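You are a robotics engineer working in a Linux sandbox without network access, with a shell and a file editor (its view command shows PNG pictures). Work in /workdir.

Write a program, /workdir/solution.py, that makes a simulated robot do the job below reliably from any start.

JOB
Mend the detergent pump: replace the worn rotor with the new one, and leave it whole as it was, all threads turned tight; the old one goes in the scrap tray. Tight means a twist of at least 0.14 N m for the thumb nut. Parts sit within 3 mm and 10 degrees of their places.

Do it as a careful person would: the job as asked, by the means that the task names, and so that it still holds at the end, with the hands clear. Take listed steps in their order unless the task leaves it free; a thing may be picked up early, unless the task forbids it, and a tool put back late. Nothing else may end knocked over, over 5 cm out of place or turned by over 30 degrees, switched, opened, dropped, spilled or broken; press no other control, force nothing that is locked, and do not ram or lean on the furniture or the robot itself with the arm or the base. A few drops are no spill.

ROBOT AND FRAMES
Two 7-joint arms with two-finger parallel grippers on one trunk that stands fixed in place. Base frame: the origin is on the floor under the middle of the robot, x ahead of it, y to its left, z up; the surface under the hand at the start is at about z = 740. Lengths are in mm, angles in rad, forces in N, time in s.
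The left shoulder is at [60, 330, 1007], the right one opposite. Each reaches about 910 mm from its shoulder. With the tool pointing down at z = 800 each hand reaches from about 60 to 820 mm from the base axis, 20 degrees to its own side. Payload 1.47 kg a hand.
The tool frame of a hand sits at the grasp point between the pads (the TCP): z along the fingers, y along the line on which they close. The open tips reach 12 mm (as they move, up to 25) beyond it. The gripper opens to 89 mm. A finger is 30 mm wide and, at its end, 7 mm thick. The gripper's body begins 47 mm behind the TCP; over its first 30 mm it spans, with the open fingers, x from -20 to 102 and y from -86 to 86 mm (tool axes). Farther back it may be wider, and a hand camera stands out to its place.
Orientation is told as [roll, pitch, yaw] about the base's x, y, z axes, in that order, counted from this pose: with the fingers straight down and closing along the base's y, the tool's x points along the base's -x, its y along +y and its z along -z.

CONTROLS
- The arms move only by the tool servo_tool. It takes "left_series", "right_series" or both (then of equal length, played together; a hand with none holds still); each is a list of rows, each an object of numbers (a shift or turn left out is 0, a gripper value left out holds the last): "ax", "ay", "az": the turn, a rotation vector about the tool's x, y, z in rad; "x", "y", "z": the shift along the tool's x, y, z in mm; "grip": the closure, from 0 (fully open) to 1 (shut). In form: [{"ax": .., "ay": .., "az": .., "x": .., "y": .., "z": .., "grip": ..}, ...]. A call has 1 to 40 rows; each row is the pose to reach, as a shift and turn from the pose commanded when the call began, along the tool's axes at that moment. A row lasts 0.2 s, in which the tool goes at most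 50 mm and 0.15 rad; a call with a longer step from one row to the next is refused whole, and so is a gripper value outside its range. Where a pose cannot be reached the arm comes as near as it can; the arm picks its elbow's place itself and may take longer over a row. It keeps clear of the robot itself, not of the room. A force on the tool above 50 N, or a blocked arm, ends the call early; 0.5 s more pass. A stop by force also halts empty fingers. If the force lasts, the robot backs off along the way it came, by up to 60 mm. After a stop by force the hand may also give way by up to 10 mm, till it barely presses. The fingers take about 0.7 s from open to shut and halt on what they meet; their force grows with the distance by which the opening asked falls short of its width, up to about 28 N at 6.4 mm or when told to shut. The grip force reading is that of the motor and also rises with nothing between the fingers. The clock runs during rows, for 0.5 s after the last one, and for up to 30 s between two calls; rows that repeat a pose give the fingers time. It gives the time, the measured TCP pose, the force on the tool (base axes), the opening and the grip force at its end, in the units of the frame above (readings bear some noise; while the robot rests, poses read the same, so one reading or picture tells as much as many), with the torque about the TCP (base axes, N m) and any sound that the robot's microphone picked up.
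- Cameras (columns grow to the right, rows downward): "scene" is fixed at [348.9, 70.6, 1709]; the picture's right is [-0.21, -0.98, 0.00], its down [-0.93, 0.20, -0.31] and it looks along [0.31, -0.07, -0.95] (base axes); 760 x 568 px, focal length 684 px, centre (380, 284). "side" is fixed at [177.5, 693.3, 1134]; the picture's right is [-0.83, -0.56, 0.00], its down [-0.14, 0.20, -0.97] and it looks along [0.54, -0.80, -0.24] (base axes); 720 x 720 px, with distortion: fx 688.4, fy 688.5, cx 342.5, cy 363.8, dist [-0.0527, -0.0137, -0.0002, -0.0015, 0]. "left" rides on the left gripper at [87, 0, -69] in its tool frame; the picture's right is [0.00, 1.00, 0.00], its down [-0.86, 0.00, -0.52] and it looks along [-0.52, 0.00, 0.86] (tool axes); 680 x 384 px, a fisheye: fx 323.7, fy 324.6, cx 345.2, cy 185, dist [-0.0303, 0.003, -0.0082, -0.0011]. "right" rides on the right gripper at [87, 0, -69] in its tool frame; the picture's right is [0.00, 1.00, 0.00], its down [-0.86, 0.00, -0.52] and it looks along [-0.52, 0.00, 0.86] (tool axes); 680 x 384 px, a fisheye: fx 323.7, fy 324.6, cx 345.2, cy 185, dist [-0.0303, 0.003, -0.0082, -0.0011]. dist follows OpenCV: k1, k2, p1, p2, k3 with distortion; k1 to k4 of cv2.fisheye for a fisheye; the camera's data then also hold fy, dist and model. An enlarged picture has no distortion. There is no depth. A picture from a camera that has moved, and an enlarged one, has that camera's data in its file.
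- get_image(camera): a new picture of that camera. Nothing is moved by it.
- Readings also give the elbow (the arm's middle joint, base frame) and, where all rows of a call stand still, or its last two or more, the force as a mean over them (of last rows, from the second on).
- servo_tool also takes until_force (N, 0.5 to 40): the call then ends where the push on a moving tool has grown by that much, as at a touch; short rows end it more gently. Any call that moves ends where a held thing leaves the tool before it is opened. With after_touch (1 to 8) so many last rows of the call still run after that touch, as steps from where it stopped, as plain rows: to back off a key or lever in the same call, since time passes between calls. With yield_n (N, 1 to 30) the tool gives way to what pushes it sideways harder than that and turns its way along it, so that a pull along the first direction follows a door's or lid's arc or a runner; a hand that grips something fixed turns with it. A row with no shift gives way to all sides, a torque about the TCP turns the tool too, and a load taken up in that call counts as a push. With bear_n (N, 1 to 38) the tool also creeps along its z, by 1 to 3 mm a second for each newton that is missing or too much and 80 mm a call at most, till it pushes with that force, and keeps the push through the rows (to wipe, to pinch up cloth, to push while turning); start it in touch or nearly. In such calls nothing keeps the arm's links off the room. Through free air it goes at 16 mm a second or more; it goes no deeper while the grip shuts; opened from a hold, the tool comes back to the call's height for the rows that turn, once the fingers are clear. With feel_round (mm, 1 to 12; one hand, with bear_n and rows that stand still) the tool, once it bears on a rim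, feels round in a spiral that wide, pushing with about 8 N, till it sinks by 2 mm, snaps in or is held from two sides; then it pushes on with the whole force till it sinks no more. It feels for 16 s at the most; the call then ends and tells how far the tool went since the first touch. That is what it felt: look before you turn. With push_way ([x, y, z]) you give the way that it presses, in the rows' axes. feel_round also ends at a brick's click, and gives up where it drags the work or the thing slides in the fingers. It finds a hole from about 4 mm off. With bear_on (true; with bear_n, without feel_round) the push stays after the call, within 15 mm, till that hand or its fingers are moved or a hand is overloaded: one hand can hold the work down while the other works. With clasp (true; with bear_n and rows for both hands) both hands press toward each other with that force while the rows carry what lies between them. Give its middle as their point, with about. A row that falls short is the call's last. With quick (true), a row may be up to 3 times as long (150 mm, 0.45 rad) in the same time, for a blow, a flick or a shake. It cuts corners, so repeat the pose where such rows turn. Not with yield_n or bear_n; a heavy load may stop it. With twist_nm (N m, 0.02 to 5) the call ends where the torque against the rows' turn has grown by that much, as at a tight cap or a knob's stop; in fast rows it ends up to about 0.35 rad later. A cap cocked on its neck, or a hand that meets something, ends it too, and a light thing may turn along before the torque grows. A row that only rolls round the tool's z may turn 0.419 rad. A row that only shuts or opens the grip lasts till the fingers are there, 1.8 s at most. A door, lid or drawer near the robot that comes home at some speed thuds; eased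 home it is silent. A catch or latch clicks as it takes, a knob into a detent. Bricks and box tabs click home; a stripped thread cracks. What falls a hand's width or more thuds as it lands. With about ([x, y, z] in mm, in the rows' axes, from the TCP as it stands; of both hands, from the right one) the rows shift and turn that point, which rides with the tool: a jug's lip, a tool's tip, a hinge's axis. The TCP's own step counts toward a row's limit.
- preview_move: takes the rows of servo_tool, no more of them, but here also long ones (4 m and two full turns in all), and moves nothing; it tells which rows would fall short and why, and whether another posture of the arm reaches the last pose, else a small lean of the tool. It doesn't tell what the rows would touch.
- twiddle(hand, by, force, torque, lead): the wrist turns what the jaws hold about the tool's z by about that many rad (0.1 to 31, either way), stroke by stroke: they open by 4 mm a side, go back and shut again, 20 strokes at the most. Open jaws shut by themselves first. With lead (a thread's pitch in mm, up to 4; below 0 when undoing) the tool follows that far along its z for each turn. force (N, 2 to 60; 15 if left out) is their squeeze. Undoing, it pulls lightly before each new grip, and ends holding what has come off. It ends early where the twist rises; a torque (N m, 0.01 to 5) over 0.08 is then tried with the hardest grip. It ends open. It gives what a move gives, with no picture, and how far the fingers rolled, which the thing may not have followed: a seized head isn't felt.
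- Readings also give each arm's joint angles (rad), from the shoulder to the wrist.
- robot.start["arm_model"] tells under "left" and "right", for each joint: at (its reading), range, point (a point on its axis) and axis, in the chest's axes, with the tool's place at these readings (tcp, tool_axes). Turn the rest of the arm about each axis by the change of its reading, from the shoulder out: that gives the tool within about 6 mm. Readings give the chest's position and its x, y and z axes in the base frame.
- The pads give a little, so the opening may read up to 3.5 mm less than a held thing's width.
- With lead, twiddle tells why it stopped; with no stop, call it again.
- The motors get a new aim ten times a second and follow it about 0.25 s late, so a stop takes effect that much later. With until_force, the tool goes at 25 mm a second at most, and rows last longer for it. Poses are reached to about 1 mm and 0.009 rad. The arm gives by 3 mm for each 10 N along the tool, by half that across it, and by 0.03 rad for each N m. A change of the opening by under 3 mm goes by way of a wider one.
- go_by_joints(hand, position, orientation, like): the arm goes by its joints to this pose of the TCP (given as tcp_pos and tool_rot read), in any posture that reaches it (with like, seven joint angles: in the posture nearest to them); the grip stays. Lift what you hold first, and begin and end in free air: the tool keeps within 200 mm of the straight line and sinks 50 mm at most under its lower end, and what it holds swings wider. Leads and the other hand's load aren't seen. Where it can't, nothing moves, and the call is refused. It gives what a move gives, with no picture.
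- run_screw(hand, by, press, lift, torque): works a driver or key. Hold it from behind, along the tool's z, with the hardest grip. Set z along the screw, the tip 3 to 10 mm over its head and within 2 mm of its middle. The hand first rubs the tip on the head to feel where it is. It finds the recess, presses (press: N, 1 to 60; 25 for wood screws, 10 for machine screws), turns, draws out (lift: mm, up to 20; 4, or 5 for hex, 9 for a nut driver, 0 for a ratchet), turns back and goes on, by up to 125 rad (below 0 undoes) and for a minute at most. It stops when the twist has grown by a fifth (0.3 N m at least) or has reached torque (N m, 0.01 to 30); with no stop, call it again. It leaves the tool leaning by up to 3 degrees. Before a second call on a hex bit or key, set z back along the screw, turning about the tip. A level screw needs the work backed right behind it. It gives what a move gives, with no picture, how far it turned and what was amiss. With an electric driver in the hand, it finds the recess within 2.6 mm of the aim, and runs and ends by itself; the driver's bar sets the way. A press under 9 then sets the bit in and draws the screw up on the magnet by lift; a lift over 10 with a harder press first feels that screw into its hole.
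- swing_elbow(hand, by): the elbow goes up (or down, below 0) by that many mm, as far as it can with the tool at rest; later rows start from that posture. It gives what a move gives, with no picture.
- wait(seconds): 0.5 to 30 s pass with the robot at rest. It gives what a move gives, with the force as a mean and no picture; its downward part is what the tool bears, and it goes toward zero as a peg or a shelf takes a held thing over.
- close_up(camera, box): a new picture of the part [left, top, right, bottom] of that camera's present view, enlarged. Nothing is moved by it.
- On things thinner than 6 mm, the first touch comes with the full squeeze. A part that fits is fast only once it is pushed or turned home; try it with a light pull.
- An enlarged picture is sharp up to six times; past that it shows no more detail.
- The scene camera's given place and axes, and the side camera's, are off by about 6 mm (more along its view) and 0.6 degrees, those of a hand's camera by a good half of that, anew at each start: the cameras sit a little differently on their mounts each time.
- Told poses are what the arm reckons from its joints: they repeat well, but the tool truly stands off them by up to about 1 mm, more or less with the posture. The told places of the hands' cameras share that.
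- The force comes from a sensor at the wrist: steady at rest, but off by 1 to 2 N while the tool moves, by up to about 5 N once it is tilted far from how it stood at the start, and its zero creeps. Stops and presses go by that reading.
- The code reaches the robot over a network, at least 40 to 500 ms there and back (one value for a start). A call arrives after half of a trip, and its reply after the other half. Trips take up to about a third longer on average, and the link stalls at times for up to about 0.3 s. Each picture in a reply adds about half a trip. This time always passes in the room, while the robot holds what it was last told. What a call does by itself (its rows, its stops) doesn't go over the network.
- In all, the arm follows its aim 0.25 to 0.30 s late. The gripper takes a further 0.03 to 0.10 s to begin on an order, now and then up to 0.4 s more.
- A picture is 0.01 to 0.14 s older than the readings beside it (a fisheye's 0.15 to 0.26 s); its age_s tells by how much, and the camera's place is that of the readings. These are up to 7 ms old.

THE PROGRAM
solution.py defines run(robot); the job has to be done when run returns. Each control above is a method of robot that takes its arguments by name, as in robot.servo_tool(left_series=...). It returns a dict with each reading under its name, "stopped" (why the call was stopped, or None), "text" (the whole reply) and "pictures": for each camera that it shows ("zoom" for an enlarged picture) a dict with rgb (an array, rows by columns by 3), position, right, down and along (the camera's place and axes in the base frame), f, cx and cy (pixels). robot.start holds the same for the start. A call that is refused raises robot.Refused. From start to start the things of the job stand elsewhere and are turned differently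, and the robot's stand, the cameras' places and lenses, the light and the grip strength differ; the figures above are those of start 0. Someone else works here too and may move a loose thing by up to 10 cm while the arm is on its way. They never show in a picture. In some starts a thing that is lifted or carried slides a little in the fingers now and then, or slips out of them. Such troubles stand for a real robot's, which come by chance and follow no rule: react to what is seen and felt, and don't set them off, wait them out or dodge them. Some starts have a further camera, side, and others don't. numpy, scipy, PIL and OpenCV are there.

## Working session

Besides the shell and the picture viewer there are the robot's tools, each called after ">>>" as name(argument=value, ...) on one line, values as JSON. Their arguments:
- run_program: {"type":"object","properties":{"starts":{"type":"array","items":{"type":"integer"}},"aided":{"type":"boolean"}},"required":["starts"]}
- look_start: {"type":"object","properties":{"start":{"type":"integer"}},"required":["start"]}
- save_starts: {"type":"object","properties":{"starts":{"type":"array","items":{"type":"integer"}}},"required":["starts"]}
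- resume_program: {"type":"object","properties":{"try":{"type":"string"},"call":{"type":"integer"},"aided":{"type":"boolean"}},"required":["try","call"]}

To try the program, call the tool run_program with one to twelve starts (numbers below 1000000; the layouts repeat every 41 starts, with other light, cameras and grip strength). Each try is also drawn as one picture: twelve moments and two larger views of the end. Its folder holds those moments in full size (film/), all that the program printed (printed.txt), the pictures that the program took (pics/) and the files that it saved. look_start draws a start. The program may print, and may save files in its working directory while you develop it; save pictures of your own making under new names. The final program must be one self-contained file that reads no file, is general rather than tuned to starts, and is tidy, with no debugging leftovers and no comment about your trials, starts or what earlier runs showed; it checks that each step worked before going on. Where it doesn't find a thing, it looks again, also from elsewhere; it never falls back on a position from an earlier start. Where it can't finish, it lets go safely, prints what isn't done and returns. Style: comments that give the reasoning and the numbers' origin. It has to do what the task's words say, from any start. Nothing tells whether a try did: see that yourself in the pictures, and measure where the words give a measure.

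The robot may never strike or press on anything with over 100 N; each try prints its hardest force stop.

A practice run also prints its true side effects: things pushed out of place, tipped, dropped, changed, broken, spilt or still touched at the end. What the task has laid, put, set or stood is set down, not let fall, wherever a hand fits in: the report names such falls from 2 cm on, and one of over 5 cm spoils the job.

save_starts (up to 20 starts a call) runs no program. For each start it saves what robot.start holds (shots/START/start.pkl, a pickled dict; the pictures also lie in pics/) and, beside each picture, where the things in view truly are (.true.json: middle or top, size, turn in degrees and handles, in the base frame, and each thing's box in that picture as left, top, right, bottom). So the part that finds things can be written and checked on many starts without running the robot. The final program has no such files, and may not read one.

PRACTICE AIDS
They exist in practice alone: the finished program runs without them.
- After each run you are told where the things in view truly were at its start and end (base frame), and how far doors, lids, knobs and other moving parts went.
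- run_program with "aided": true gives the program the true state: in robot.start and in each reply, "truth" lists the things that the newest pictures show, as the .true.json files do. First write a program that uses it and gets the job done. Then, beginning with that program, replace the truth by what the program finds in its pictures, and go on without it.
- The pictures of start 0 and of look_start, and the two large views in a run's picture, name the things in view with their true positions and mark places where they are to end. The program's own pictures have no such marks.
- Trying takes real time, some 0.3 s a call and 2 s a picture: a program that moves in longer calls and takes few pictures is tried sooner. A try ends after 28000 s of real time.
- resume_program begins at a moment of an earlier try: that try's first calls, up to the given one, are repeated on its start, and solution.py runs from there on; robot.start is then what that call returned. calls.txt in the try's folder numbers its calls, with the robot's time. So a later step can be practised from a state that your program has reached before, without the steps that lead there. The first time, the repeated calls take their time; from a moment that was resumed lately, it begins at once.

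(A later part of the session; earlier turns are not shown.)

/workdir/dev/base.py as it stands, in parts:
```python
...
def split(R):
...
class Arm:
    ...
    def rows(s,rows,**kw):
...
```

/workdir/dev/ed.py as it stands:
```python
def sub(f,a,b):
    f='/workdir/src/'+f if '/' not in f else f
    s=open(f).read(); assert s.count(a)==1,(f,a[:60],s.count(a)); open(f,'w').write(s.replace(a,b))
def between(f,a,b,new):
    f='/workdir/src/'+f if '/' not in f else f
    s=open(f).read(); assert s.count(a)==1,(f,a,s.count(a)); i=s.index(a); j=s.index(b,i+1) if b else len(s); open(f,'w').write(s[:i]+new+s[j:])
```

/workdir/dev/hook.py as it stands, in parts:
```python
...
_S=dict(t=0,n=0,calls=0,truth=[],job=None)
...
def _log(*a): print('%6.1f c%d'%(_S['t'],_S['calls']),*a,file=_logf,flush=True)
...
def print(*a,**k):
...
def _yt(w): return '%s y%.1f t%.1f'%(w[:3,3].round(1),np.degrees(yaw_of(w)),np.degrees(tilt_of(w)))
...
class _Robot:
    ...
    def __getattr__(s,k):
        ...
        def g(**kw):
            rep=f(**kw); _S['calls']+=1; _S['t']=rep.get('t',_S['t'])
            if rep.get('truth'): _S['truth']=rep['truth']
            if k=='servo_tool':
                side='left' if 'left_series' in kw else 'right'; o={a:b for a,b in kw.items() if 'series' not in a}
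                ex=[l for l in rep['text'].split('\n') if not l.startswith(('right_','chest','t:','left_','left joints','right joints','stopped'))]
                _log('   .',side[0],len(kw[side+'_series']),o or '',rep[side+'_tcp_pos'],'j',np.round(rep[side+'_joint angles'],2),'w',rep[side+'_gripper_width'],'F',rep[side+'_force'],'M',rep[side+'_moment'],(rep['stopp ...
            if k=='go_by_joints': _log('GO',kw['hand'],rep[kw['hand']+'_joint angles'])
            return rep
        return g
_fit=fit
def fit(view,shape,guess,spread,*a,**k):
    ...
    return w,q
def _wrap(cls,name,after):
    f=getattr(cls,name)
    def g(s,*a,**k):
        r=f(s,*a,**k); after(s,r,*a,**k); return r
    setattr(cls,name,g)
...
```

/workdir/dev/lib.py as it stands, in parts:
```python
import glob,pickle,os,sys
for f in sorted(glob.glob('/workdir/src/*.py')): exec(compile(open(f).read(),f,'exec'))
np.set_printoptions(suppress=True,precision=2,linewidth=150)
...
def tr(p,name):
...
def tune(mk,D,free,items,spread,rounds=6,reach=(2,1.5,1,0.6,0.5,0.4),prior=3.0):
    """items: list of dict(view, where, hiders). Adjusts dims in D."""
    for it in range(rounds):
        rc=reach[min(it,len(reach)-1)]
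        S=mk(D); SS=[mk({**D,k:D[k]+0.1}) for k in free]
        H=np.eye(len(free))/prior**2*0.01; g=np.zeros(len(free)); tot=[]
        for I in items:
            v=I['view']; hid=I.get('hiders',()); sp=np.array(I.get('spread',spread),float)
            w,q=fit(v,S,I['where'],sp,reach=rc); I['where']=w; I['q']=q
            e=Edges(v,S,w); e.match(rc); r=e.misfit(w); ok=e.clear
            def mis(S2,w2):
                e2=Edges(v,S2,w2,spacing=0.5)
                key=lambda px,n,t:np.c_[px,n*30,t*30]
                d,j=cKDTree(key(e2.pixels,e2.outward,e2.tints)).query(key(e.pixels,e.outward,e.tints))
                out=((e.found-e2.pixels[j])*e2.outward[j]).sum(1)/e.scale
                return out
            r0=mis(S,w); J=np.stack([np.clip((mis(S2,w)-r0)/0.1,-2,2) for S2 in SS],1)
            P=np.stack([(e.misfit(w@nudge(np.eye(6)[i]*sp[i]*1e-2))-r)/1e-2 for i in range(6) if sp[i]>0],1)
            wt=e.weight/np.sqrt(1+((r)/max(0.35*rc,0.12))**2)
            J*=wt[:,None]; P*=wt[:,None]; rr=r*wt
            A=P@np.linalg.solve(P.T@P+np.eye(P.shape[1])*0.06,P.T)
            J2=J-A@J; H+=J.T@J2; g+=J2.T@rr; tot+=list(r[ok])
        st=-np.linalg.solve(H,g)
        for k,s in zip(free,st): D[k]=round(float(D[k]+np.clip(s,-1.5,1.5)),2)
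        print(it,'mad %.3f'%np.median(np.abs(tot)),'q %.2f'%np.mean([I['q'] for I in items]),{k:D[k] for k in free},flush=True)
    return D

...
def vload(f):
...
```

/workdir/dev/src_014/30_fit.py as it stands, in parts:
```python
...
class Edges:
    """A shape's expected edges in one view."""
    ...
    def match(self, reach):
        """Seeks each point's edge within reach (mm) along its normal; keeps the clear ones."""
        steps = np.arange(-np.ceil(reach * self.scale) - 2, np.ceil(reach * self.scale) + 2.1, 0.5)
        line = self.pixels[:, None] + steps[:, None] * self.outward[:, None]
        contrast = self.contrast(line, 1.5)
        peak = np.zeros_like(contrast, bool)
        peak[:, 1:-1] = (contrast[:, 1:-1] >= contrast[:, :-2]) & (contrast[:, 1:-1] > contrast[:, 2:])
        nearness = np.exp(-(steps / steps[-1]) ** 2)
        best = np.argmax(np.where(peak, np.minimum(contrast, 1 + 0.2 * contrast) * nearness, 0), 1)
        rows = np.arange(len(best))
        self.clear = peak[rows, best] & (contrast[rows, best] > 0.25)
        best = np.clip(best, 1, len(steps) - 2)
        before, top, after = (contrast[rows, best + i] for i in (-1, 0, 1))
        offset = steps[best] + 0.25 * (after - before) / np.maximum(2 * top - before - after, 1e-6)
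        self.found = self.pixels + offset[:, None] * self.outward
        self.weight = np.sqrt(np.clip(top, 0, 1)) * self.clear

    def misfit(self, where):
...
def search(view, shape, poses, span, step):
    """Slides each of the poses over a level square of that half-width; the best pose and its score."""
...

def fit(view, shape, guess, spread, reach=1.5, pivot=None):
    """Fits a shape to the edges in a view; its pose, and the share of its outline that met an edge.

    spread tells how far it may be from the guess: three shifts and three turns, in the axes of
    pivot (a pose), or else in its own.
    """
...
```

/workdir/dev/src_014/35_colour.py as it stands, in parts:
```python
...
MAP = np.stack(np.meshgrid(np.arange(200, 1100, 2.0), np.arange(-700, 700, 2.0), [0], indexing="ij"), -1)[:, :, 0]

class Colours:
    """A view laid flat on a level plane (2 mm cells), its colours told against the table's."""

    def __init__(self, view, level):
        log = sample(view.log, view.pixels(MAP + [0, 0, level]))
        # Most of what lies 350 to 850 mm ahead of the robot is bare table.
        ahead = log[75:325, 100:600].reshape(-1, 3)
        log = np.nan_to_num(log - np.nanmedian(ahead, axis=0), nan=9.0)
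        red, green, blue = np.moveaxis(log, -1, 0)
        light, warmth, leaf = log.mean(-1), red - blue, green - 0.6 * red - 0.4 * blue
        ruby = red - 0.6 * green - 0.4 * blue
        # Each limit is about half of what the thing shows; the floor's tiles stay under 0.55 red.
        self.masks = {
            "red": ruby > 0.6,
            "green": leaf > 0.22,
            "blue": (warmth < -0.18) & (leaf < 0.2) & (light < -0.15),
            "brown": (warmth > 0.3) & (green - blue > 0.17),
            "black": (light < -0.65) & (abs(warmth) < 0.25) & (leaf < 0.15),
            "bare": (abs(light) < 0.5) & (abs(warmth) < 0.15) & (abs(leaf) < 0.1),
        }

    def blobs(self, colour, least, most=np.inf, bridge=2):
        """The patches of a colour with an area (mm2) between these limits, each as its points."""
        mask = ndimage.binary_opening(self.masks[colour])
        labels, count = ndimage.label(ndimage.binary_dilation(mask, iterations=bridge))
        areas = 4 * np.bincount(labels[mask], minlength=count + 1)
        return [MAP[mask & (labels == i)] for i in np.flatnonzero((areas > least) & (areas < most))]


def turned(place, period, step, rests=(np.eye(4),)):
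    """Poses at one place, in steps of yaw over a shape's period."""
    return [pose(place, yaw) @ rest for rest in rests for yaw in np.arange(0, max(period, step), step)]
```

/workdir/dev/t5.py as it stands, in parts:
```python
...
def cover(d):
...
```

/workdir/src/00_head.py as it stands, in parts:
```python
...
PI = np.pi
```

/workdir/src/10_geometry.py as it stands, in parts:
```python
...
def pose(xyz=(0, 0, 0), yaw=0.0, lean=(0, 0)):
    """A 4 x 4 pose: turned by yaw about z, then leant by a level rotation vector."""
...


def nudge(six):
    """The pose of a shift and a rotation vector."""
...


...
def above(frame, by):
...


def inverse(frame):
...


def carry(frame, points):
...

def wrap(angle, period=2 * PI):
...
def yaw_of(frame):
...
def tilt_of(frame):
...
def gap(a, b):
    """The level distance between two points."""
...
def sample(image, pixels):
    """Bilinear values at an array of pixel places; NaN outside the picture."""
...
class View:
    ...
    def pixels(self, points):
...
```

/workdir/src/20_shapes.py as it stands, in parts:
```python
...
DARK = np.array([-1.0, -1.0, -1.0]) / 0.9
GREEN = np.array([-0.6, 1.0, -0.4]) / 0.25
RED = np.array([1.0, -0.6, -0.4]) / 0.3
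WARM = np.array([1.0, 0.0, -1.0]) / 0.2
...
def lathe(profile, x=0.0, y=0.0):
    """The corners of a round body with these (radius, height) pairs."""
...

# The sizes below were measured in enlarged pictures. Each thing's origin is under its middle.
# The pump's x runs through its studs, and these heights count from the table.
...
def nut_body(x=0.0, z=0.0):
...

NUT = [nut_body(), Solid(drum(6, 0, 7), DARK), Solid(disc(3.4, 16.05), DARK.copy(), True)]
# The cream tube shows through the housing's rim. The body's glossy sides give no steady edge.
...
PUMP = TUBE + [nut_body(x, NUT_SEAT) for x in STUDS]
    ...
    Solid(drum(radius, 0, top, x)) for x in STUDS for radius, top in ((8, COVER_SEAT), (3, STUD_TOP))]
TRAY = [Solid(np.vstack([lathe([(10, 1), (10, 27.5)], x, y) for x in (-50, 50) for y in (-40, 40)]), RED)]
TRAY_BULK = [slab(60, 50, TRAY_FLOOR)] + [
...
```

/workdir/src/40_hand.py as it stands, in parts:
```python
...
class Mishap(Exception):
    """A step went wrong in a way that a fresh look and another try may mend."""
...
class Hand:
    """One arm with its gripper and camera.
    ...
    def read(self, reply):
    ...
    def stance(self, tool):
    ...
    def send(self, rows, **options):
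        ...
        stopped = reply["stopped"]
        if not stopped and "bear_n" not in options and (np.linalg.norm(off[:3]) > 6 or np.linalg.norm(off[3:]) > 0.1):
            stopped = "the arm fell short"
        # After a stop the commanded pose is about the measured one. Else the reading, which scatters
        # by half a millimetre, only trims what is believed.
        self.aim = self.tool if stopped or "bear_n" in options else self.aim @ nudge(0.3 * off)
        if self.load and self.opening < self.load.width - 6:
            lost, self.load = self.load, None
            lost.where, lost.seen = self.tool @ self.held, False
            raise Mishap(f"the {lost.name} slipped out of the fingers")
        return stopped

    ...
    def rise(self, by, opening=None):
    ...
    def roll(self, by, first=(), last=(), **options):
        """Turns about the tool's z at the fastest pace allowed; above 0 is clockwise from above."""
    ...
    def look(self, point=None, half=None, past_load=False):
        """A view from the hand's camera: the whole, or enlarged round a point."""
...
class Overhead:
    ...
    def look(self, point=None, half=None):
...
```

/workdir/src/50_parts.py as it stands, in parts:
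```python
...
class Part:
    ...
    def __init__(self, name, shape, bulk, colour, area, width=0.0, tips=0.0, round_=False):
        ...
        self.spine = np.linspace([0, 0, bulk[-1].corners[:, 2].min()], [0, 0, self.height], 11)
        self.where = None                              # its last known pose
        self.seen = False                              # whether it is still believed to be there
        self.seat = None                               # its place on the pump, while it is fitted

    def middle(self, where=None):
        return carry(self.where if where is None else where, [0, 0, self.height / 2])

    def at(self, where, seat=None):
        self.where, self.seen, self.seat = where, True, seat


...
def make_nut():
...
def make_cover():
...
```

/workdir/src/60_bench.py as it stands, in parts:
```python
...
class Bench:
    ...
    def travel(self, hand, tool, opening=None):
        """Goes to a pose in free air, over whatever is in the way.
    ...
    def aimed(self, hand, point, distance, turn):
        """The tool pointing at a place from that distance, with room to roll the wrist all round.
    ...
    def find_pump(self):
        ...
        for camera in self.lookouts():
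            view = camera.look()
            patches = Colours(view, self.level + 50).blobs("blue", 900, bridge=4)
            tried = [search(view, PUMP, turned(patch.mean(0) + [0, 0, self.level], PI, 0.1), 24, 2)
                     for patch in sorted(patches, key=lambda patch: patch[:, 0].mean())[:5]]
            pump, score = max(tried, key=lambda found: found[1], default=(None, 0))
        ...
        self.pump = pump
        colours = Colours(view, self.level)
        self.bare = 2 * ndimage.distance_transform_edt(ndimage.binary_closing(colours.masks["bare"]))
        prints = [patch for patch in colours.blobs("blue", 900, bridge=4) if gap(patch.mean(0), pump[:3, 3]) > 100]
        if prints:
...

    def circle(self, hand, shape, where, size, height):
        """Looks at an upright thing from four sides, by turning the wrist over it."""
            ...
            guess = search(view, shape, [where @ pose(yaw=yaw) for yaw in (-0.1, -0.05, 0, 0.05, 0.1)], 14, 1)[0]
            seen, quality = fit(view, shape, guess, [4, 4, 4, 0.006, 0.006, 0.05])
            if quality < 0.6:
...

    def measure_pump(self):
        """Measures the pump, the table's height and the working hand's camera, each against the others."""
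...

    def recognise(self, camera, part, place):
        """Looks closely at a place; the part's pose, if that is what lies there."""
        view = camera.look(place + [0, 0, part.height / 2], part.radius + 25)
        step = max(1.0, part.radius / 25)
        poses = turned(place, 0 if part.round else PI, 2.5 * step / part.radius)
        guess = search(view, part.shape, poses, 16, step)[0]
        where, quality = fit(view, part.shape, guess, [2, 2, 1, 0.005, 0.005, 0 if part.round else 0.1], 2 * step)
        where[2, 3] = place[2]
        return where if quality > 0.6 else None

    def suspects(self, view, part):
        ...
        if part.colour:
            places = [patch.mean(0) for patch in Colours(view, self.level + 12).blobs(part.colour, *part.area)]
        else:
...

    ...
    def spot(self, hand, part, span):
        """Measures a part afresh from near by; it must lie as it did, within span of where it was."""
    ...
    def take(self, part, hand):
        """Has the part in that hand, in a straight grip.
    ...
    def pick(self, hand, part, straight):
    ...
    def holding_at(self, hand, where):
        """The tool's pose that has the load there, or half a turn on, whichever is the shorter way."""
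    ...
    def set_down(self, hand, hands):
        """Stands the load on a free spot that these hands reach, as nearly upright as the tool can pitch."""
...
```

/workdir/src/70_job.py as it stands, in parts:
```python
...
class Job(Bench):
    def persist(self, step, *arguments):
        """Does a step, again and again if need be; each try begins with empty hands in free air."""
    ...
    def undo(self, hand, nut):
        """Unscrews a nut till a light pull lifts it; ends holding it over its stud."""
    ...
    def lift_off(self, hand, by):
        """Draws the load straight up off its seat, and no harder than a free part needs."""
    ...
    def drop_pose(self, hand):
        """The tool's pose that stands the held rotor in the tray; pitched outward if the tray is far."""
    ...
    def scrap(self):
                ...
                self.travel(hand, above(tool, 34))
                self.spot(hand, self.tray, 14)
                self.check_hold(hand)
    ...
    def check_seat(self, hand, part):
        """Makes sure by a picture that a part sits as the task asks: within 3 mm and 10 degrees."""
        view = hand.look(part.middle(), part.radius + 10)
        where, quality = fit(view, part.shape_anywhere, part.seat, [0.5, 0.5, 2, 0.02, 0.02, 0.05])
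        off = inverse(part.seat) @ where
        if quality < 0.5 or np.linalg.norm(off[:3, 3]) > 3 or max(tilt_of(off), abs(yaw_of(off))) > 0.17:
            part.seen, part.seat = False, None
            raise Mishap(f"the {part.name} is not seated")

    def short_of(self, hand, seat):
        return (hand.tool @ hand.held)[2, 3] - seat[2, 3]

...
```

View /workdir/out/a.png

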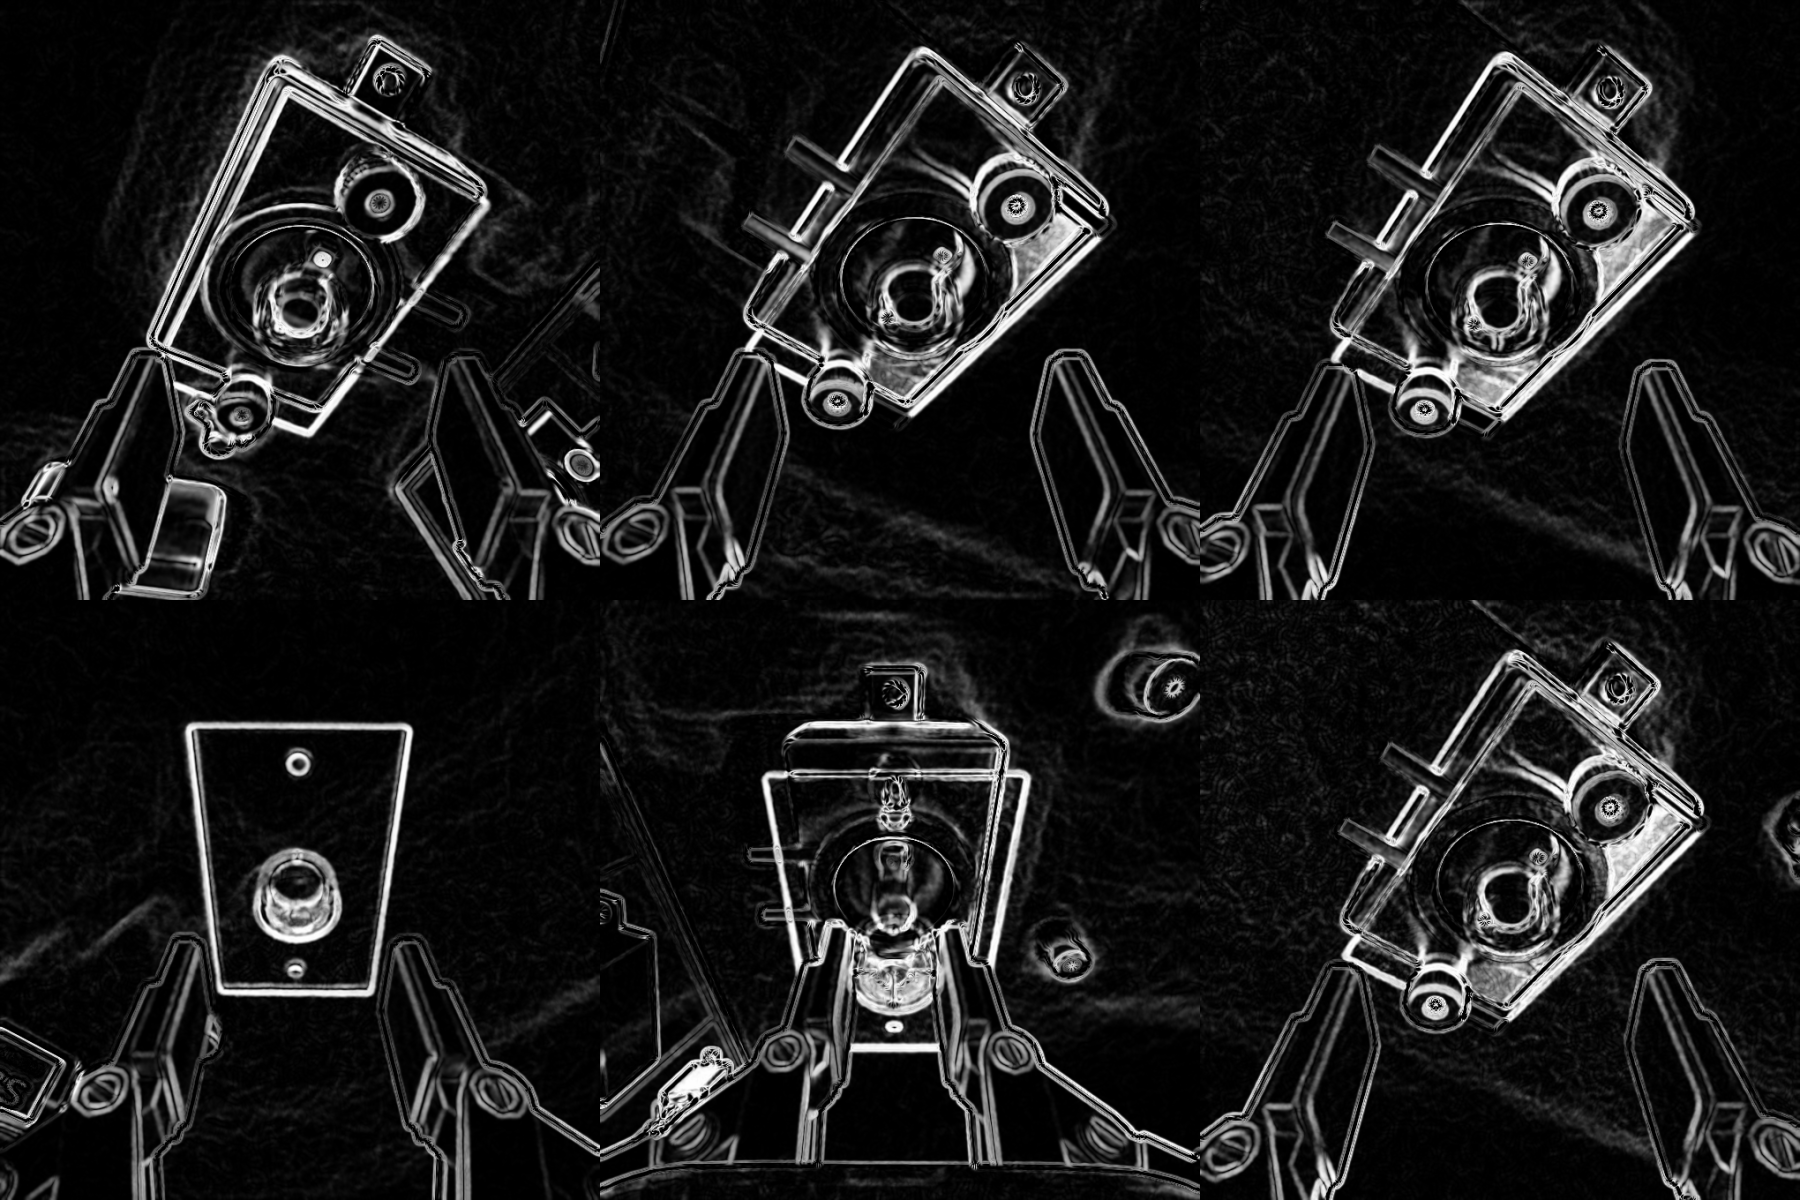

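```bash
cd /workdir && cp -r src dev/src_017 && cat > /tmp/e1.py <<'E'
exec(open('/workdir/dev/ed.py').read())
# shapes
sub('20_shapes.py','GREEN = np.array([-0.6, 1.0, -0.4]) / 0.25\n','GREEN = np.array([-0.6, 1.0, -0.4]) / 0.25 + 0.2 * DARK      # in shade little of its colour is left\n')
sub('20_shapes.py','lathe([(10, 1), (10, 27.5)], x, y) for x in (-50, 50) for y in (-40, 40)','lathe([(9, 1), (10.1, 26.5)], x, y) for x in (-50.2, 50.2) for y in (-40.2, 40.2)')
# multi-view fit
between('30_fit.py','def fit(view,',None,'''def fit(views, shape, guess, spread, reach=1.5, pivot=None):
    """Fits a shape to the edges in some views; its pose, and the share of its outline that met an edge.

    spread tells how far it may be from the guess: three shifts and three turns, in the axes of
    pivot (a pose), or else in its own.
    """
    pivot = guess if pivot is None else pivot
    from_pivot = inverse(pivot) @ guess
    # A seventh unknown swells the outline evenly: blur does that, and it must not pass for nearness.
    spread = np.r_[spread, 0.1]

    def placed(unknowns):
        return pivot @ nudge(unknowns * spread) @ from_pivot

    def misfit(unknowns):
        where = placed(unknowns)
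        return np.concatenate([edges.misfit(where) for edges in seen]) - unknowns[6] * spread[6]

    def residuals(unknowns):
        # Cauchy's loss, so that a point that took a shadow or a glint for its edge pulls little.
        off = misfit(unknowns) * weights
        return np.r_[np.sign(off) * width * np.sqrt(np.log1p((off / width) ** 2)) / 0.25, unknowns]

    unknowns = np.zeros(7)
    for share in (1, 0.6, 0.35, 0.25):
        seen = [Edges(view, shape, placed(unknowns)) for view in views]
        seen = [edges for edges in seen if len(edges.points) >= 10]
        if len(seen) <= len(views) // 2:
            return guess, 0.0
        weights = np.concatenate([edges.match(max(reach * share, 0.4)) for edges in seen])
        width = max(0.4 * reach * share, 0.12, 0.5 / seen[0].scale)
        unknowns = least_squares(residuals, unknowns + 1e-3, method="lm", max_nfev=100).x
    met = (weights > 0) & (abs(misfit(unknowns)) < max(0.3, 1 / seen[0].scale))
    return placed(unknowns), float(met.mean())
''')
sub('30_fit.py','''along its normal; keeps the clear ones."""''','''along its normal; gives weights, 0 where none is clear."""''')
sub('30_fit.py','        self.weight = np.sqrt(np.clip(top, 0, 1)) * self.clear\n','        return np.sqrt(np.clip(top, 0, 1)) * self.clear\n')
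import re
for f in ('60_bench.py','70_job.py'):
    p='/workdir/src/'+f; s=open(p).read(); s=s.replace('fit(view, ','fit([view], '); open(p,'w').write(s)
# colours in the picture
between('35_colour.py','class Colours:','def turned(','''class Colours:
    """The colours in a wide view, told against that of the table at that level."""

    def __init__(self, view, level):
        self.view, self.level = view, level
        # Most of what lies 350 to 850 mm ahead of the robot is bare table.
        table = np.nanmedian(sample(view.log, view.pixels(MAP[75:325, 100:600] + [0, 0, level])), axis=(0, 1))
        red, green, blue = np.moveaxis(view.log - table, -1, 0)
        light, warmth = (red + green + blue) / 3, red - blue
        leaf, ruby = green - 0.6 * red - 0.4 * blue, red - 0.6 * green - 0.4 * blue
        # Each limit is about half of what the thing shows; the floor's tiles stay under 0.55 red.
        masks = {
            "red": ruby > 0.6,
            "green": leaf > 0.22,
            "blue": (warmth < -0.18) & (leaf < 0.2) & (light < -0.15),
            "brown": (warmth > 0.3) & (green - blue > 0.17),
            "black": (light < -0.65) & (abs(warmth) < 0.25) & (leaf < 0.15),
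            "bare": (abs(light) < 0.5) & (abs(warmth) < 0.15) & (abs(leaf) < 0.1),
        }
        self.masks = {colour: mask.astype(np.float32) for colour, mask in masks.items()}
        self.veil = np.exp(table) * [0.70, 0.78, 0.84]
        self.rgb = np.exp(view.log)

    def shows(self, colour, points):
        return sample(self.masks[colour], self.view.pixels(points)) > 0.5

    def blobs(self, colour, height, least, most=np.inf, bridge=2):
        """The patches of a colour, laid on the map at that height, with an area (mm2) between these limits."""
        mask = ndimage.binary_opening(self.shows(colour, MAP + [0, 0, self.level + height]))
        labels, count = ndimage.label(ndimage.binary_dilation(mask, iterations=bridge))
        areas = 4 * np.bincount(labels[mask], minlength=count + 1)
        return [MAP[mask & (labels == i)] for i in np.flatnonzero((areas > least) & (areas < most))]

    def veiled(self, inner, outer):
        """How well (0 to 1) each inner point looks like its outer one seen through the cover.

        The cover draws every colour 28 % of the way toward a bluish grey. Hue counts double, as
        shadows hardly change it.
        """
        inner, outer = (sample(self.rgb, self.view.pixels(points)) for points in (inner, outer))
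        due = 0.28 * (self.veil - outer)
        off, due = (((change @ [[1 / 3, 2], [1 / 3, 0], [1 / 3, -2]]) ** 2).sum(-1) for change in (inner - outer - due, due))
        return np.nan_to_num(np.clip(1 - off / np.maximum(due, 100), 0, 1) * np.minimum(due / 100, 1))


''')
sub('35_colour.py','''def turned(place, period, step, rests=(np.eye(4),)):
    """Poses at one place, in steps of yaw over a shape's period."""
    return [pose(place, yaw) @ rest for rest in rests for yaw in np.arange(0, max(period, step), step)]''','''def turned(place, period, step):
    """Poses at one place, in steps of yaw over a shape's period."""
    return [pose(place, yaw) for yaw in np.arange(0, max(period, step), step)]''')
sub('60_bench.py','''            view = camera.look()
            patches = Colours(view, self.level + 50).blobs("blue", 900, bridge=4)
''','''            view = camera.look()
            colours = Colours(view, self.level)
            patches = colours.blobs("blue", 50, 900, bridge=4)
''')
sub('60_bench.py','''        colours = Colours(view, self.level)
        self.bare = 2 * ndimage.distance_transform_edt(ndimage.binary_closing(colours.masks["bare"]))
        prints = [patch for patch in colours.blobs("blue", 900, bridge=4) if''','''        bare = ndimage.binary_closing(colours.shows("bare", MAP + [0, 0, self.level]))
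        self.bare = 2 * ndimage.distance_transform_edt(bare)
        prints = [patch for patch in colours.blobs("blue", 0, 900, bridge=4) if''')
sub('60_bench.py','Colours(view, self.level + 12).blobs(part.colour, *part.area)','Colours(view, self.level).blobs(part.colour, 12, *part.area)')
# hand
sub('40_hand.py','''        if not stopped and "bear_n" not in options and (np.linalg.norm(off[:3]) > 6 or np.linalg.norm(off[3:]) > 0.1):
            stopped = "the arm fell short"
        # After a stop the commanded pose is about the measured one. Else the reading, which scatters
        # by half a millimetre, only trims what is believed.
        self.aim = self.tool if stopped or "bear_n" in options else self.aim @ nudge(0.3 * off)
''','''        astray = max(np.linalg.norm(off[:3]), 100 * np.linalg.norm(off[3:]))
        if not stopped and "bear_n" not in options and astray > (4 if "out of reach" in reply["text"] else 14):
            stopped = "the arm fell short"
        # After a stop or a push the commanded pose is best taken from the reading. Else the reading,
        # which scatters by half a millimetre, only trims what is believed.
        self.aim = self.tool if stopped or astray > 2.5 else self.aim @ nudge(0.3 * off)
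''')
E
python /tmp/e1.py && sed -i 's/fit(v,/fit([v],/g; s/e.match(rc); r=/wt0=e.match(rc); r=/; s/wt=e.weight/wt=wt0/' dev/lib.py && grep -n 'weight' src/*.py; grep -h '   \. ' runs/017_*/log.txt | grep -c twist_nm; ls shots | tr '\n' ' '; ls runs/017_start11/pics | head -30
```

```text
src/30_fit.py:64:        """Seeks each point's edge within reach (mm) along its normal; gives weights, 0 where none is clear."""
src/30_fit.py:122:        off = misfit(unknowns) * weights
src/30_fit.py:131:        weights = np.concatenate([edges.match(max(reach * share, 0.4)) for edges in seen])
src/30_fit.py:134:    met = (weights > 0) & (abs(misfit(unknowns)) < max(0.3, 1 / seen[0].scale))
192
0 1 10 11 12 13 14 15 16 17 18 19 2 3 4 5 6 7 8 9 000_left.json
000_left.png
000_right.json
000_right.png
000_scene.json
000_scene.png
000_side.json
000_side.png
006_scene.json
006_scene.png
009_zoom.json
009_zoom.png
011_zoom.json
011_zoom.png
013_zoom.json
013_zoom.png
016_zoom.json
016_zoom.png
018_zoom.json
018_zoom.png
026_scene.json
026_scene.png
027_zoom.json
027_zoom.png
028_scene.json
028_scene.png
029_zoom.json
029_zoom.png
031_zoom.json
031_zoom.png
```

```bash
cd /workdir && cat > /tmp/e2.py <<'E'
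exec(open('/workdir/dev/ed.py').read())
sub('40_hand.py','''        if not stopped and "bear_n" not in options and astray > (4 if "out of reach" in reply["text"] else 14):
''','''        pushed = "bear_n" in options
        if not stopped and not pushed and astray > (4 if "out of reach" in reply["text"] else 14):
''')
sub('40_hand.py','self.tool if stopped or astray > 2.5 else','self.tool if stopped or pushed or astray > 2.5 else')
sub('40_hand.py','''            lost.where, lost.seen = self.tool @ self.held, False
''','''            lost.lose(self.tool @ self.held)
''')
sub('50_parts.py','''        self.seat = None                               # its place on the pump, while it is fitted
''','''        self.seat = None                               # its place on the pump, while it is fitted
        self.fallen = False                            # whether it may lie other than upright on the table
''')
sub('50_parts.py','''    def at(self, where, seat=None):
        self.where, self.seen, self.seat = where, True, seat
''','''    def at(self, where, seat=None, fallen=False):
        self.where, self.seen, self.seat, self.fallen = where, True, seat, fallen

    def lose(self, where):
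        """Notes that it lies somewhere about there, and any way up."""
        self.where, self.seen, self.seat, self.fallen = where, False, None, True

    def likeness(self, scenes, middles, turns, width):
        """How well (0 to 1) many poses, given by their middles and turns, agree with some views' colours."""
        def at(points):
            return middles[:, None] + (points - [0, 0, self.height / 2]) @ turns.as_matrix().transpose(0, 2, 1)

        if self.colour:
            # All through its bulk it must show its colour, from every side.
            points = at(self.filling)
            return np.mean([scene.shows(self.colour, points) for scene in scenes], axis=(0, 2))
        inner, outer = (at(COVER_RIM + side * width * COVER_OUTWARD) for side in (-1, 1))
        return np.mean([scene.veiled(inner, outer) for scene in scenes], axis=(0, 2))

    def guess(self, scenes, point, span):
        """Poses in which it may lie within span of a point, by views from all round; the likeliest first.

        Random poses are scored, and the best are shaken ever more gently, each keeping what improves it.
        """
        random = np.random.default_rng(0)
        middles = point + random.uniform(-1, 1, (60000, 3)) * [span, span, 45]
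        turns = Rotation.from_rotvec(random.normal(0, 2.0 if self.colour else 0.35, (60000, 3)) * [1, 1, 0])
        turns = turns * Rotation.from_rotvec(random.uniform(0, PI, (60000, 1)) * [0, 0, 1])
        scores = np.concatenate([self.likeness(scenes, middles[i:i + 4000], turns[i:i + 4000], 8) for i in range(0, 60000, 4000)])
        best = np.argsort(-scores)[:60]
        for width in np.geomspace(8, 1.5, 20):
            shakes = random.normal(0, 0.7 * width, (60, 50, 6)) * random.uniform(0.2, 1, (60, 50, 1))
            shakes[:, 0] = 0
            shakes, best = shakes.reshape(-1, 6), best.repeat(50)
            middles, turns = middles[best] + shakes[:, :3], Rotation.from_rotvec(shakes[:, 3:] / self.radius) * turns[best]
            scores = self.likeness(scenes, middles, turns, width)
            best = scores.reshape(60, 50).argmax(1) + 50 * np.arange(60)
        return [nudge(np.r_[middles[i], turns[i].as_rotvec()]) @ pose([0, 0, -self.height / 2])
                for i in sorted(best, key=lambda i: -scores[i])]
''')
sub('50_parts.py','''        self.where = None                              # its last known pose
''','''        self.filling = np.vstack([filling(solid) for solid in shape[:2]])
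        self.where = None                              # its last known pose
''')
sub('20_shapes.py','''# The sizes below were measured''','''def filling(solid):
    """Some points through a solid, most of them near its faces."""
    middle = solid.corners.mean(0)
    picks = np.linspace(0, len(solid.corners) - 1, 24).astype(int)
    return middle + (solid.corners[picks] - middle) * np.resize([0.92, 0.92, 0.5], (24, 1))


# The sizes below were measured''')
sub('20_shapes.py','''NUT = [nut_body()''','''# Points along the cover's four sides, and the way out from each.
COVER_OUTWARD = np.repeat([[1, 0, 0], [-1, 0, 0], [0, 1, 0], [0, -1, 0]], 10, axis=0)
COVER_RIM = (COVER_OUTWARD + COVER_OUTWARD[:, [1, 0, 2]] * np.tile(np.linspace(-0.85, 0.85, 10), 4)[:, None]) * [60, 36, 0] + [0, 0, 2]
NUT = [nut_body()''')
E
python /tmp/e2.py && cat > dev/t14.py <<'E'
exec(open('/workdir/dev/lib.py').read())
import time
for s in (11,9,2,5,13,14):
    views=[vload('runs/017_start%d/v%03d.pkl'%(s,i)) for i in (1,2,3,4)]
    l=[x for x in open('runs/017_start%d/log.txt'%s) if 'PUMP' in x][0]
    mt=np.array([float(x) for x in re.search(r'mount \[(.*?)\]',l)[1].split()])
    t=tr(views[0].p,'pump cover')[0]; W=pose([*t['centre'][:2],740],np.radians(t['yaw']))
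    # true camera by fitting the pump
    for v in views:
        w,q=fit([v],PUMP,v.p['guess'],[4,4,4,0.006,0.006,0.05]); 
        W2=min([W,W@pose(yaw=PI)],key=lambda a:abs(wrap(yaw_of(a)-yaw_of(w))))
        v.camera=pose(W2[:3,3]-w[:3,3])@v.camera
    scenes=[Colours(v,740) for v in views]
    for part in (make_cover(),make_nut()):
        t0=time.time(); G=part.guess(scenes,W[:3,3]+[20,-20,45],90); t1=time.time()
        print(s,part.name,'%.1fs'%(t1-t0),np.exp(np.log(scenes[0].veil/[.7,.78,.84])).round())
        for g in G[:3]+G[10:11]+G[30:31]:
            o=inverse(W)@g; print('    ',o[:3,3].round(1),'yaw %.0f tilt %.0f'%(np.degrees(wrap(yaw_of(o),PI)),np.degrees(tilt_of(o))), '%.2f'%part.likeness(scenes,part.middle(g)[None],Rotation.from_matrix(g[None,:3,:3]),1.5)[0])
E
python dev/t14.py
```

```text
11 cover 3.1s [169. 156. 142.]
     [ 33.8 -17.8  33.6] yaw 50 tilt 35 0.29
     [ 32.9 -11.9  40.7] yaw 46 tilt 37 0.28
     [-16.7 -15.7  45.5] yaw 2 tilt 13 0.28
     [-31.5   9.7  52.8] yaw 90 tilt 13 0.27
     [-35.2 -19.4   6.2] yaw -35 tilt 6 0.24
11 thumb nut 1.1s [169. 156. 142.]
     [53.7  0.2 63.5] yaw -39 tilt 36 0.99
     [39.1 -0.2 77.6] yaw 75 tilt 125 0.99
     [39.3  0.8 75.7] yaw 66 tilt 118 0.99
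     [39.4 -5.7 71.8] yaw -48 tilt 85 0.98
     [39.7 -1.3 72.7] yaw 73 tilt 117 0.97
9 cover 2.8s [150. 147. 133.]
     [-41.5 -22.6  27.4] yaw -29 tilt 54 0.32
     [-55.7 -19.4  13.7] yaw -40 tilt 62 0.30
     [-47.9 -13.6  15.1] yaw -56 tilt 38 0.30
     [-51.9  -3.7  25. ] yaw -83 tilt 13 0.28
     [-48.7 -10.6  38.8] yaw -44 tilt 28 0.25
9 thumb nut 1.0s [150. 147. 133.]
     [-41.7   8.1  70.8] yaw -35 tilt 84 0.98
     [-38.1   1.9  75.8] yaw -90 tilt 109 0.98
     [-41.1   7.   71.2] yaw -43 tilt 88 0.98
     [-38.3   1.4  69.5] yaw -77 tilt 77 0.97
     [-54.   -6.8  76. ] yaw -60 tilt 114 0.96
2 cover 2.9s [153. 151. 143.]
     [-22.8 -29.4  28. ] yaw -12 tilt 65 0.32
     [ -8.2 -33.4  32.1] yaw -3 tilt 33 0.30
     [-54.5  -6.8   4.8] yaw -79 tilt 51 0.29
     [-43.7 -19.9  15.2] yaw -52 tilt 36 0.25
     [-20.6 -21.2  69.2] yaw -50 tilt 11 0.22
2 thumb nut 1.0s [153. 151. 143.]
     [49.6 -9.  73.9] yaw 14 tilt 88 1.00
     [56.7 -0.2 75.3] yaw 79 tilt 98 0.99
     [41.   4.3 80. ] yaw -13 tilt 134 0.99
     [41.3 -2.8 80.4] yaw -40 tilt 137 0.99
     [52.   7.1 78.7] yaw -42 tilt 121 0.97
5 cover 2.8s [164. 155. 138.]
     [-7.3 -5.   5.6] yaw 85 tilt 39 0.29
     [-42.1 -17.8  31.1] yaw -60 tilt 33 0.29
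     [-1.6 -6.2  6.8] yaw 88 tilt 37 0.28
     [-47.8 -11.5  24.8] yaw -67 tilt 23 0.25
     [ -5.1 -20.   64. ] yaw 7 tilt 36 0.24
5 thumb nut 1.0s [164. 155. 138.]
     [39.4  5.1 71.3] yaw 79 tilt 79 1.00
     [39.7  3.5 77.1] yaw -77 tilt 113 1.00
     [37.9  1.3 74.9] yaw 75 tilt 106 1.00
     [55.8 -5.7 70.6] yaw 72 tilt 75 0.99
     [53.3 -1.7 80.6] yaw 24 tilt 149 0.97
13 cover 2.8s [156. 146. 131.]
     [-47.  -30.6  19.8] yaw -40 tilt 46 0.30
     [-42.1 -19.1  33. ] yaw -59 tilt 32 0.29
     [-50.2 -13.   26.6] yaw -55 tilt 40 0.29
     [-51. -17.  22.] yaw -64 tilt 36 0.27
     [-62.5  -5.9   1.7] yaw 87 tilt 36 0.24
13 thumb nut 1.0s [156. 146. 131.]
     [-44.9   3.7  63.6] yaw -5 tilt 27 1.00
     [-47.4   8.5  68. ] yaw 14 tilt 58 1.00
     [-37.9  -2.1  75.9] yaw 72 tilt 109 1.00
     [-43.4  -9.1  73.2] yaw 24 tilt 98 0.99
     [-52.6  -9.3  72.9] yaw -32 tilt 91 0.98
14 cover 2.8s [128. 124. 118.]
     [ 17.8 -22.6  32.1] yaw 12 tilt 14 0.29
     [ 35.  -17.6  33.4] yaw 45 tilt 38 0.28
     [ -1.6 -12.3   1.2] yaw -89 tilt 39 0.28
     [-47.4  -0.8  29.7] yaw -76 tilt 18 0.27
     [-40.7 -14.5  -5.5] yaw -56 tilt 13 0.24
14 thumb nut 1.1s [128. 124. 118.]
     [44.7 -8.3 68.5] yaw -8 tilt 58 0.81
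     [43.9  8.8 69.6] yaw 39 tilt 75 0.80
     [45.5 -5.2 81.6] yaw -6 tilt 144 0.80
     [39.9  4.9 76.3] yaw 54 tilt 110 0.79
     [56.2  3.6 68. ] yaw -65 tilt 93 0.78
```

```bash
cd /workdir && cat > /tmp/e3.py <<'E'
exec(open('/workdir/dev/ed.py').read())
between('60_bench.py','    def circle(self','    def measure_pump(','''    def around(self, hand, point, distance, look=()):
        """Views from four sides, got by turning the wrist over a point; look is as for Hand.look."""
        turns = np.linspace(0.9, 2 * PI - 0.9, 4)[::1 if hand.turn() < PI else -1]
        self.travel(hand, self.aimed(hand, point, distance, turns[0]), 70)
        views = []
        for turn in turns:
            if views:
                hand.roll(hand.stance(hand.aim)[3] - turn, last=[{}] * 2)
            views.append(hand.look(*look))
        return views

    def circle(self, hand, shape, where, size, height):
        """Sights an upright thing from four sides, to calibrate a camera by; (view, fitted pose) pairs."""
        sights = []
        for view in self.around(hand, where[:3, 3], height, (carry(where, [0, 0, size]), 1.2 * size + 12)):
            guess = search(view, shape, [where @ pose(yaw=yaw) for yaw in (-0.1, -0.05, 0, 0.05, 0.1)], 14, 1)[0]
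            seen, quality = fit([view], shape, guess, [4, 4, 4, 0.006, 0.006, 0.05])
            if quality < 0.6:
                raise Mishap(f"the {hand.side} camera lost sight of its mark")
            sights.append((view, seen))
        return sights

''')
sub('60_bench.py','''        poses = turned(place, 0 if part.round else PI, 2.5 * step / part.radius)
        guess = search(view, part.shape, poses, 16, step)[0]
        where, quality = fit([view], part.shape, guess, [2, 2, 1, 0.005, 0.005, 0 if part.round else 0.1], 2 * step)
        where[2, 3] = place[2]
        return where if quality > 0.6 else None
''','''        poses = turned(place, 0 if part.round else PI, 2.5 * step / part.radius)
        guess = search(view, part.shape, poses, 16 * step, step)[0]
        where, quality = fit([view], part.shape, guess, [2, 2, 1, 0, 0, 0 if part.round else 0.1], 2 * step)
        return above(where, place[2] - where[2, 3]) if quality > 0.6 else None
''')
sub('60_bench.py','''        view = camera.look(place + [0, 0, part.height / 2], part.radius + 25)
        step = max(1.0, part.radius / 25)
''','''        step = max(1.0, part.radius / 25)
        view = camera.look(place + [0, 0, part.height / 2], part.radius + 10 + 15 * step)
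''')
sub('70_job.py','self.spot(hand, self.tray, 14)','self.spot(hand, self.tray, 25)')
between('70_job.py','        view = hand.look(part.middle(), part.radius + 10)\n        where, quality = fit([view], part.shape_anywhere, part.seat','    def short_of','''        view = hand.look(part.middle(), part.radius + 10)
        where, quality = fit([view], part.shape_anywhere, part.seat, [0.5, 0.5, 0, 0, 0, 0.03])
        # A part that sits 3 mm too high meets less than 0.6 of these edges.
        if quality < 0.6 or gap(where[:3, 3], part.seat[:3, 3]) > 3 or abs(yaw_of(inverse(part.seat) @ where)) > 0.17:
            part.lose(part.where)
            raise Mishap(f"the {part.name} is not seated")

''')
E
python /tmp/e3.py && python - <<'E'
p='/workdir/dev/hook.py'; s=open(p).read()
a=s.index('_fit=fit'); b=s.index('def _wrap(')
s=s[:a]+'''def _pack(view):
    lens={k2:(v if k2!='rgb' else None) for k2,v in view.lens.items()}
    return dict(lens=lens,png=cv2.imencode('.png',view.lens['rgb'])[1],camera=view.camera,hiders=[(s.corners,w2) for s,w2 in view.hiders],truth=_S['truth'])
_fit=fit
def fit(views,shape,guess,spread,*a,**k):
    w,q=_fit(views,shape,guess,spread,*a,**k); view=views[0]
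    if len(views)>1: return w,q
    if _S.get('view') is not view:
        _S['view']=view; _S['n']+=1
        _pk.dump(dict(_pack(view),guess=guess,by=_sys._getframe(1).f_code.co_name),open('v%03d.pkl'%_S['n'],'wb'))
    _log('  fit v%03d'%_S['n'],_sys._getframe(1).f_code.co_name,'q%.2f'%q,_yt(w),'moved',(w[:3,3]-guess[:3,3]))
    return w,q
'''+s[b:]
s=s.replace('''            rep=f(**kw); _S['calls']+=1;''','''            if k=='servo_tool' and _S.get('drop') is not None and len(kw)==1:
                key=list(kw)[0]; rows=kw[key]
                if len(rows)>5 and 'grip' not in rows[0]:
                    i=min(int(_S['drop']*len(rows)),len(rows)-1); _S['drop']=None
                    wd=s.w[key[:-7]]; rows=[dict(r) for r in rows]
                    for r in rows[i:i+2]: r['grip']=1-(wd+8)/88.8
                    rows[min(i+2,len(rows)-1)]['grip']=1
                    if i+2>=len(rows): rows[-1]['grip']=1-(wd+8)/88.8
                    _log('DROP at row',i,'of',len(rows)); f(**{key:rows}); _S['calls']+=1
                    kw={key:[{'grip':1}]}
            rep=f(**kw)
            if 'left_gripper_width' in rep: s.w={h:rep[h+'_gripper_width'] for h in ('left','right')}
            _S['calls']+=1;''')
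open(p,'w').write(s)
E
cat > dev/x2.py <<'E'
def run(robot):
    robot=_Robot(robot); j=Job(robot); rng=np.random.default_rng(int(abs(robot.start['left_tcp_pos'][0]*100)))
    j.persist(j.survey); j.persist(j.find_loose); h=j.worker; N=[0]
    def collect(part,act,frac):
        _S['drop']=frac
        try: act()
        except Mishap as m: pass
        _S['drop']=None
        if part.seen: return
        h.rise(max(j.level+150-h.aim[2,3],5)); h.look()
        ts=[t for t in _S['truth'] if 'centre' in t and t['name']=={'cover':'pump cover'}.get(part.name,part.name)]
        if part.round:
            o=[n for n in j.nuts if n is not part][0]; ts.sort(key=lambda t:-gap(t['centre'],o.middle()))
        _log('FELL',part.name,ts[:1])
        if not ts: return
        c=np.array(ts[0]['centre'],float)
        try:
            wide=j.around(h,np.r_[c[:2]+rng.normal(0,15,2),j.level],170)
            near=j.around(h,c,75+part.radius*0.6,(c,part.radius+15))
        except Mishap: return
        N[0]+=1
        _pk.dump(dict(name=part.name,true=min([t for t in _S['truth'] if t['name']==ts[0]['name'] and 'centre' in t],key=lambda t:gap(t['centre'],c)),wide=[_pack(v) for v in wide],near=[_pack(v) for v in near],level=j.level,pump=j.pump,last=part.where,
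                      parts=[(p.name,p.where,p.seen) for p in j.parts]),open('fell%d.pkl'%N[0],'wb'))
        part.where=pose(c-[0,0,part.height/2])
    for nut in j.nuts:
        j.undo(h,nut); collect(nut,lambda:j.set_down(h,[h]),rng.uniform(0,0.7))
    j.pick(h,j.cover,True); j.lift_off(h,21)
    if rng.random()<0.6:
        collect(j.cover,lambda:j.set_down(h,[h]),rng.uniform(0.05,0.55))
    else:
        j.set_down(h,[h]); j.pick(h,j.worn,True); j.shaft=pose(j.worn.seat[:3,3],yaw_of(j.worn.where)); j.lift_off(h,17)
        collect(j.worn,lambda:j.travel(h,above(j.drop_pose(h),34)),rng.uniform(0.0,0.25))
        j.take(j.new,h)
        collect(j.new,lambda:j.travel(h,j.holding_at(h,above(j.shaft,24))),rng.uniform(0.5,0.8))
E
dev/build.sh dev/x2.py
```

```text
1630 solution.py
```

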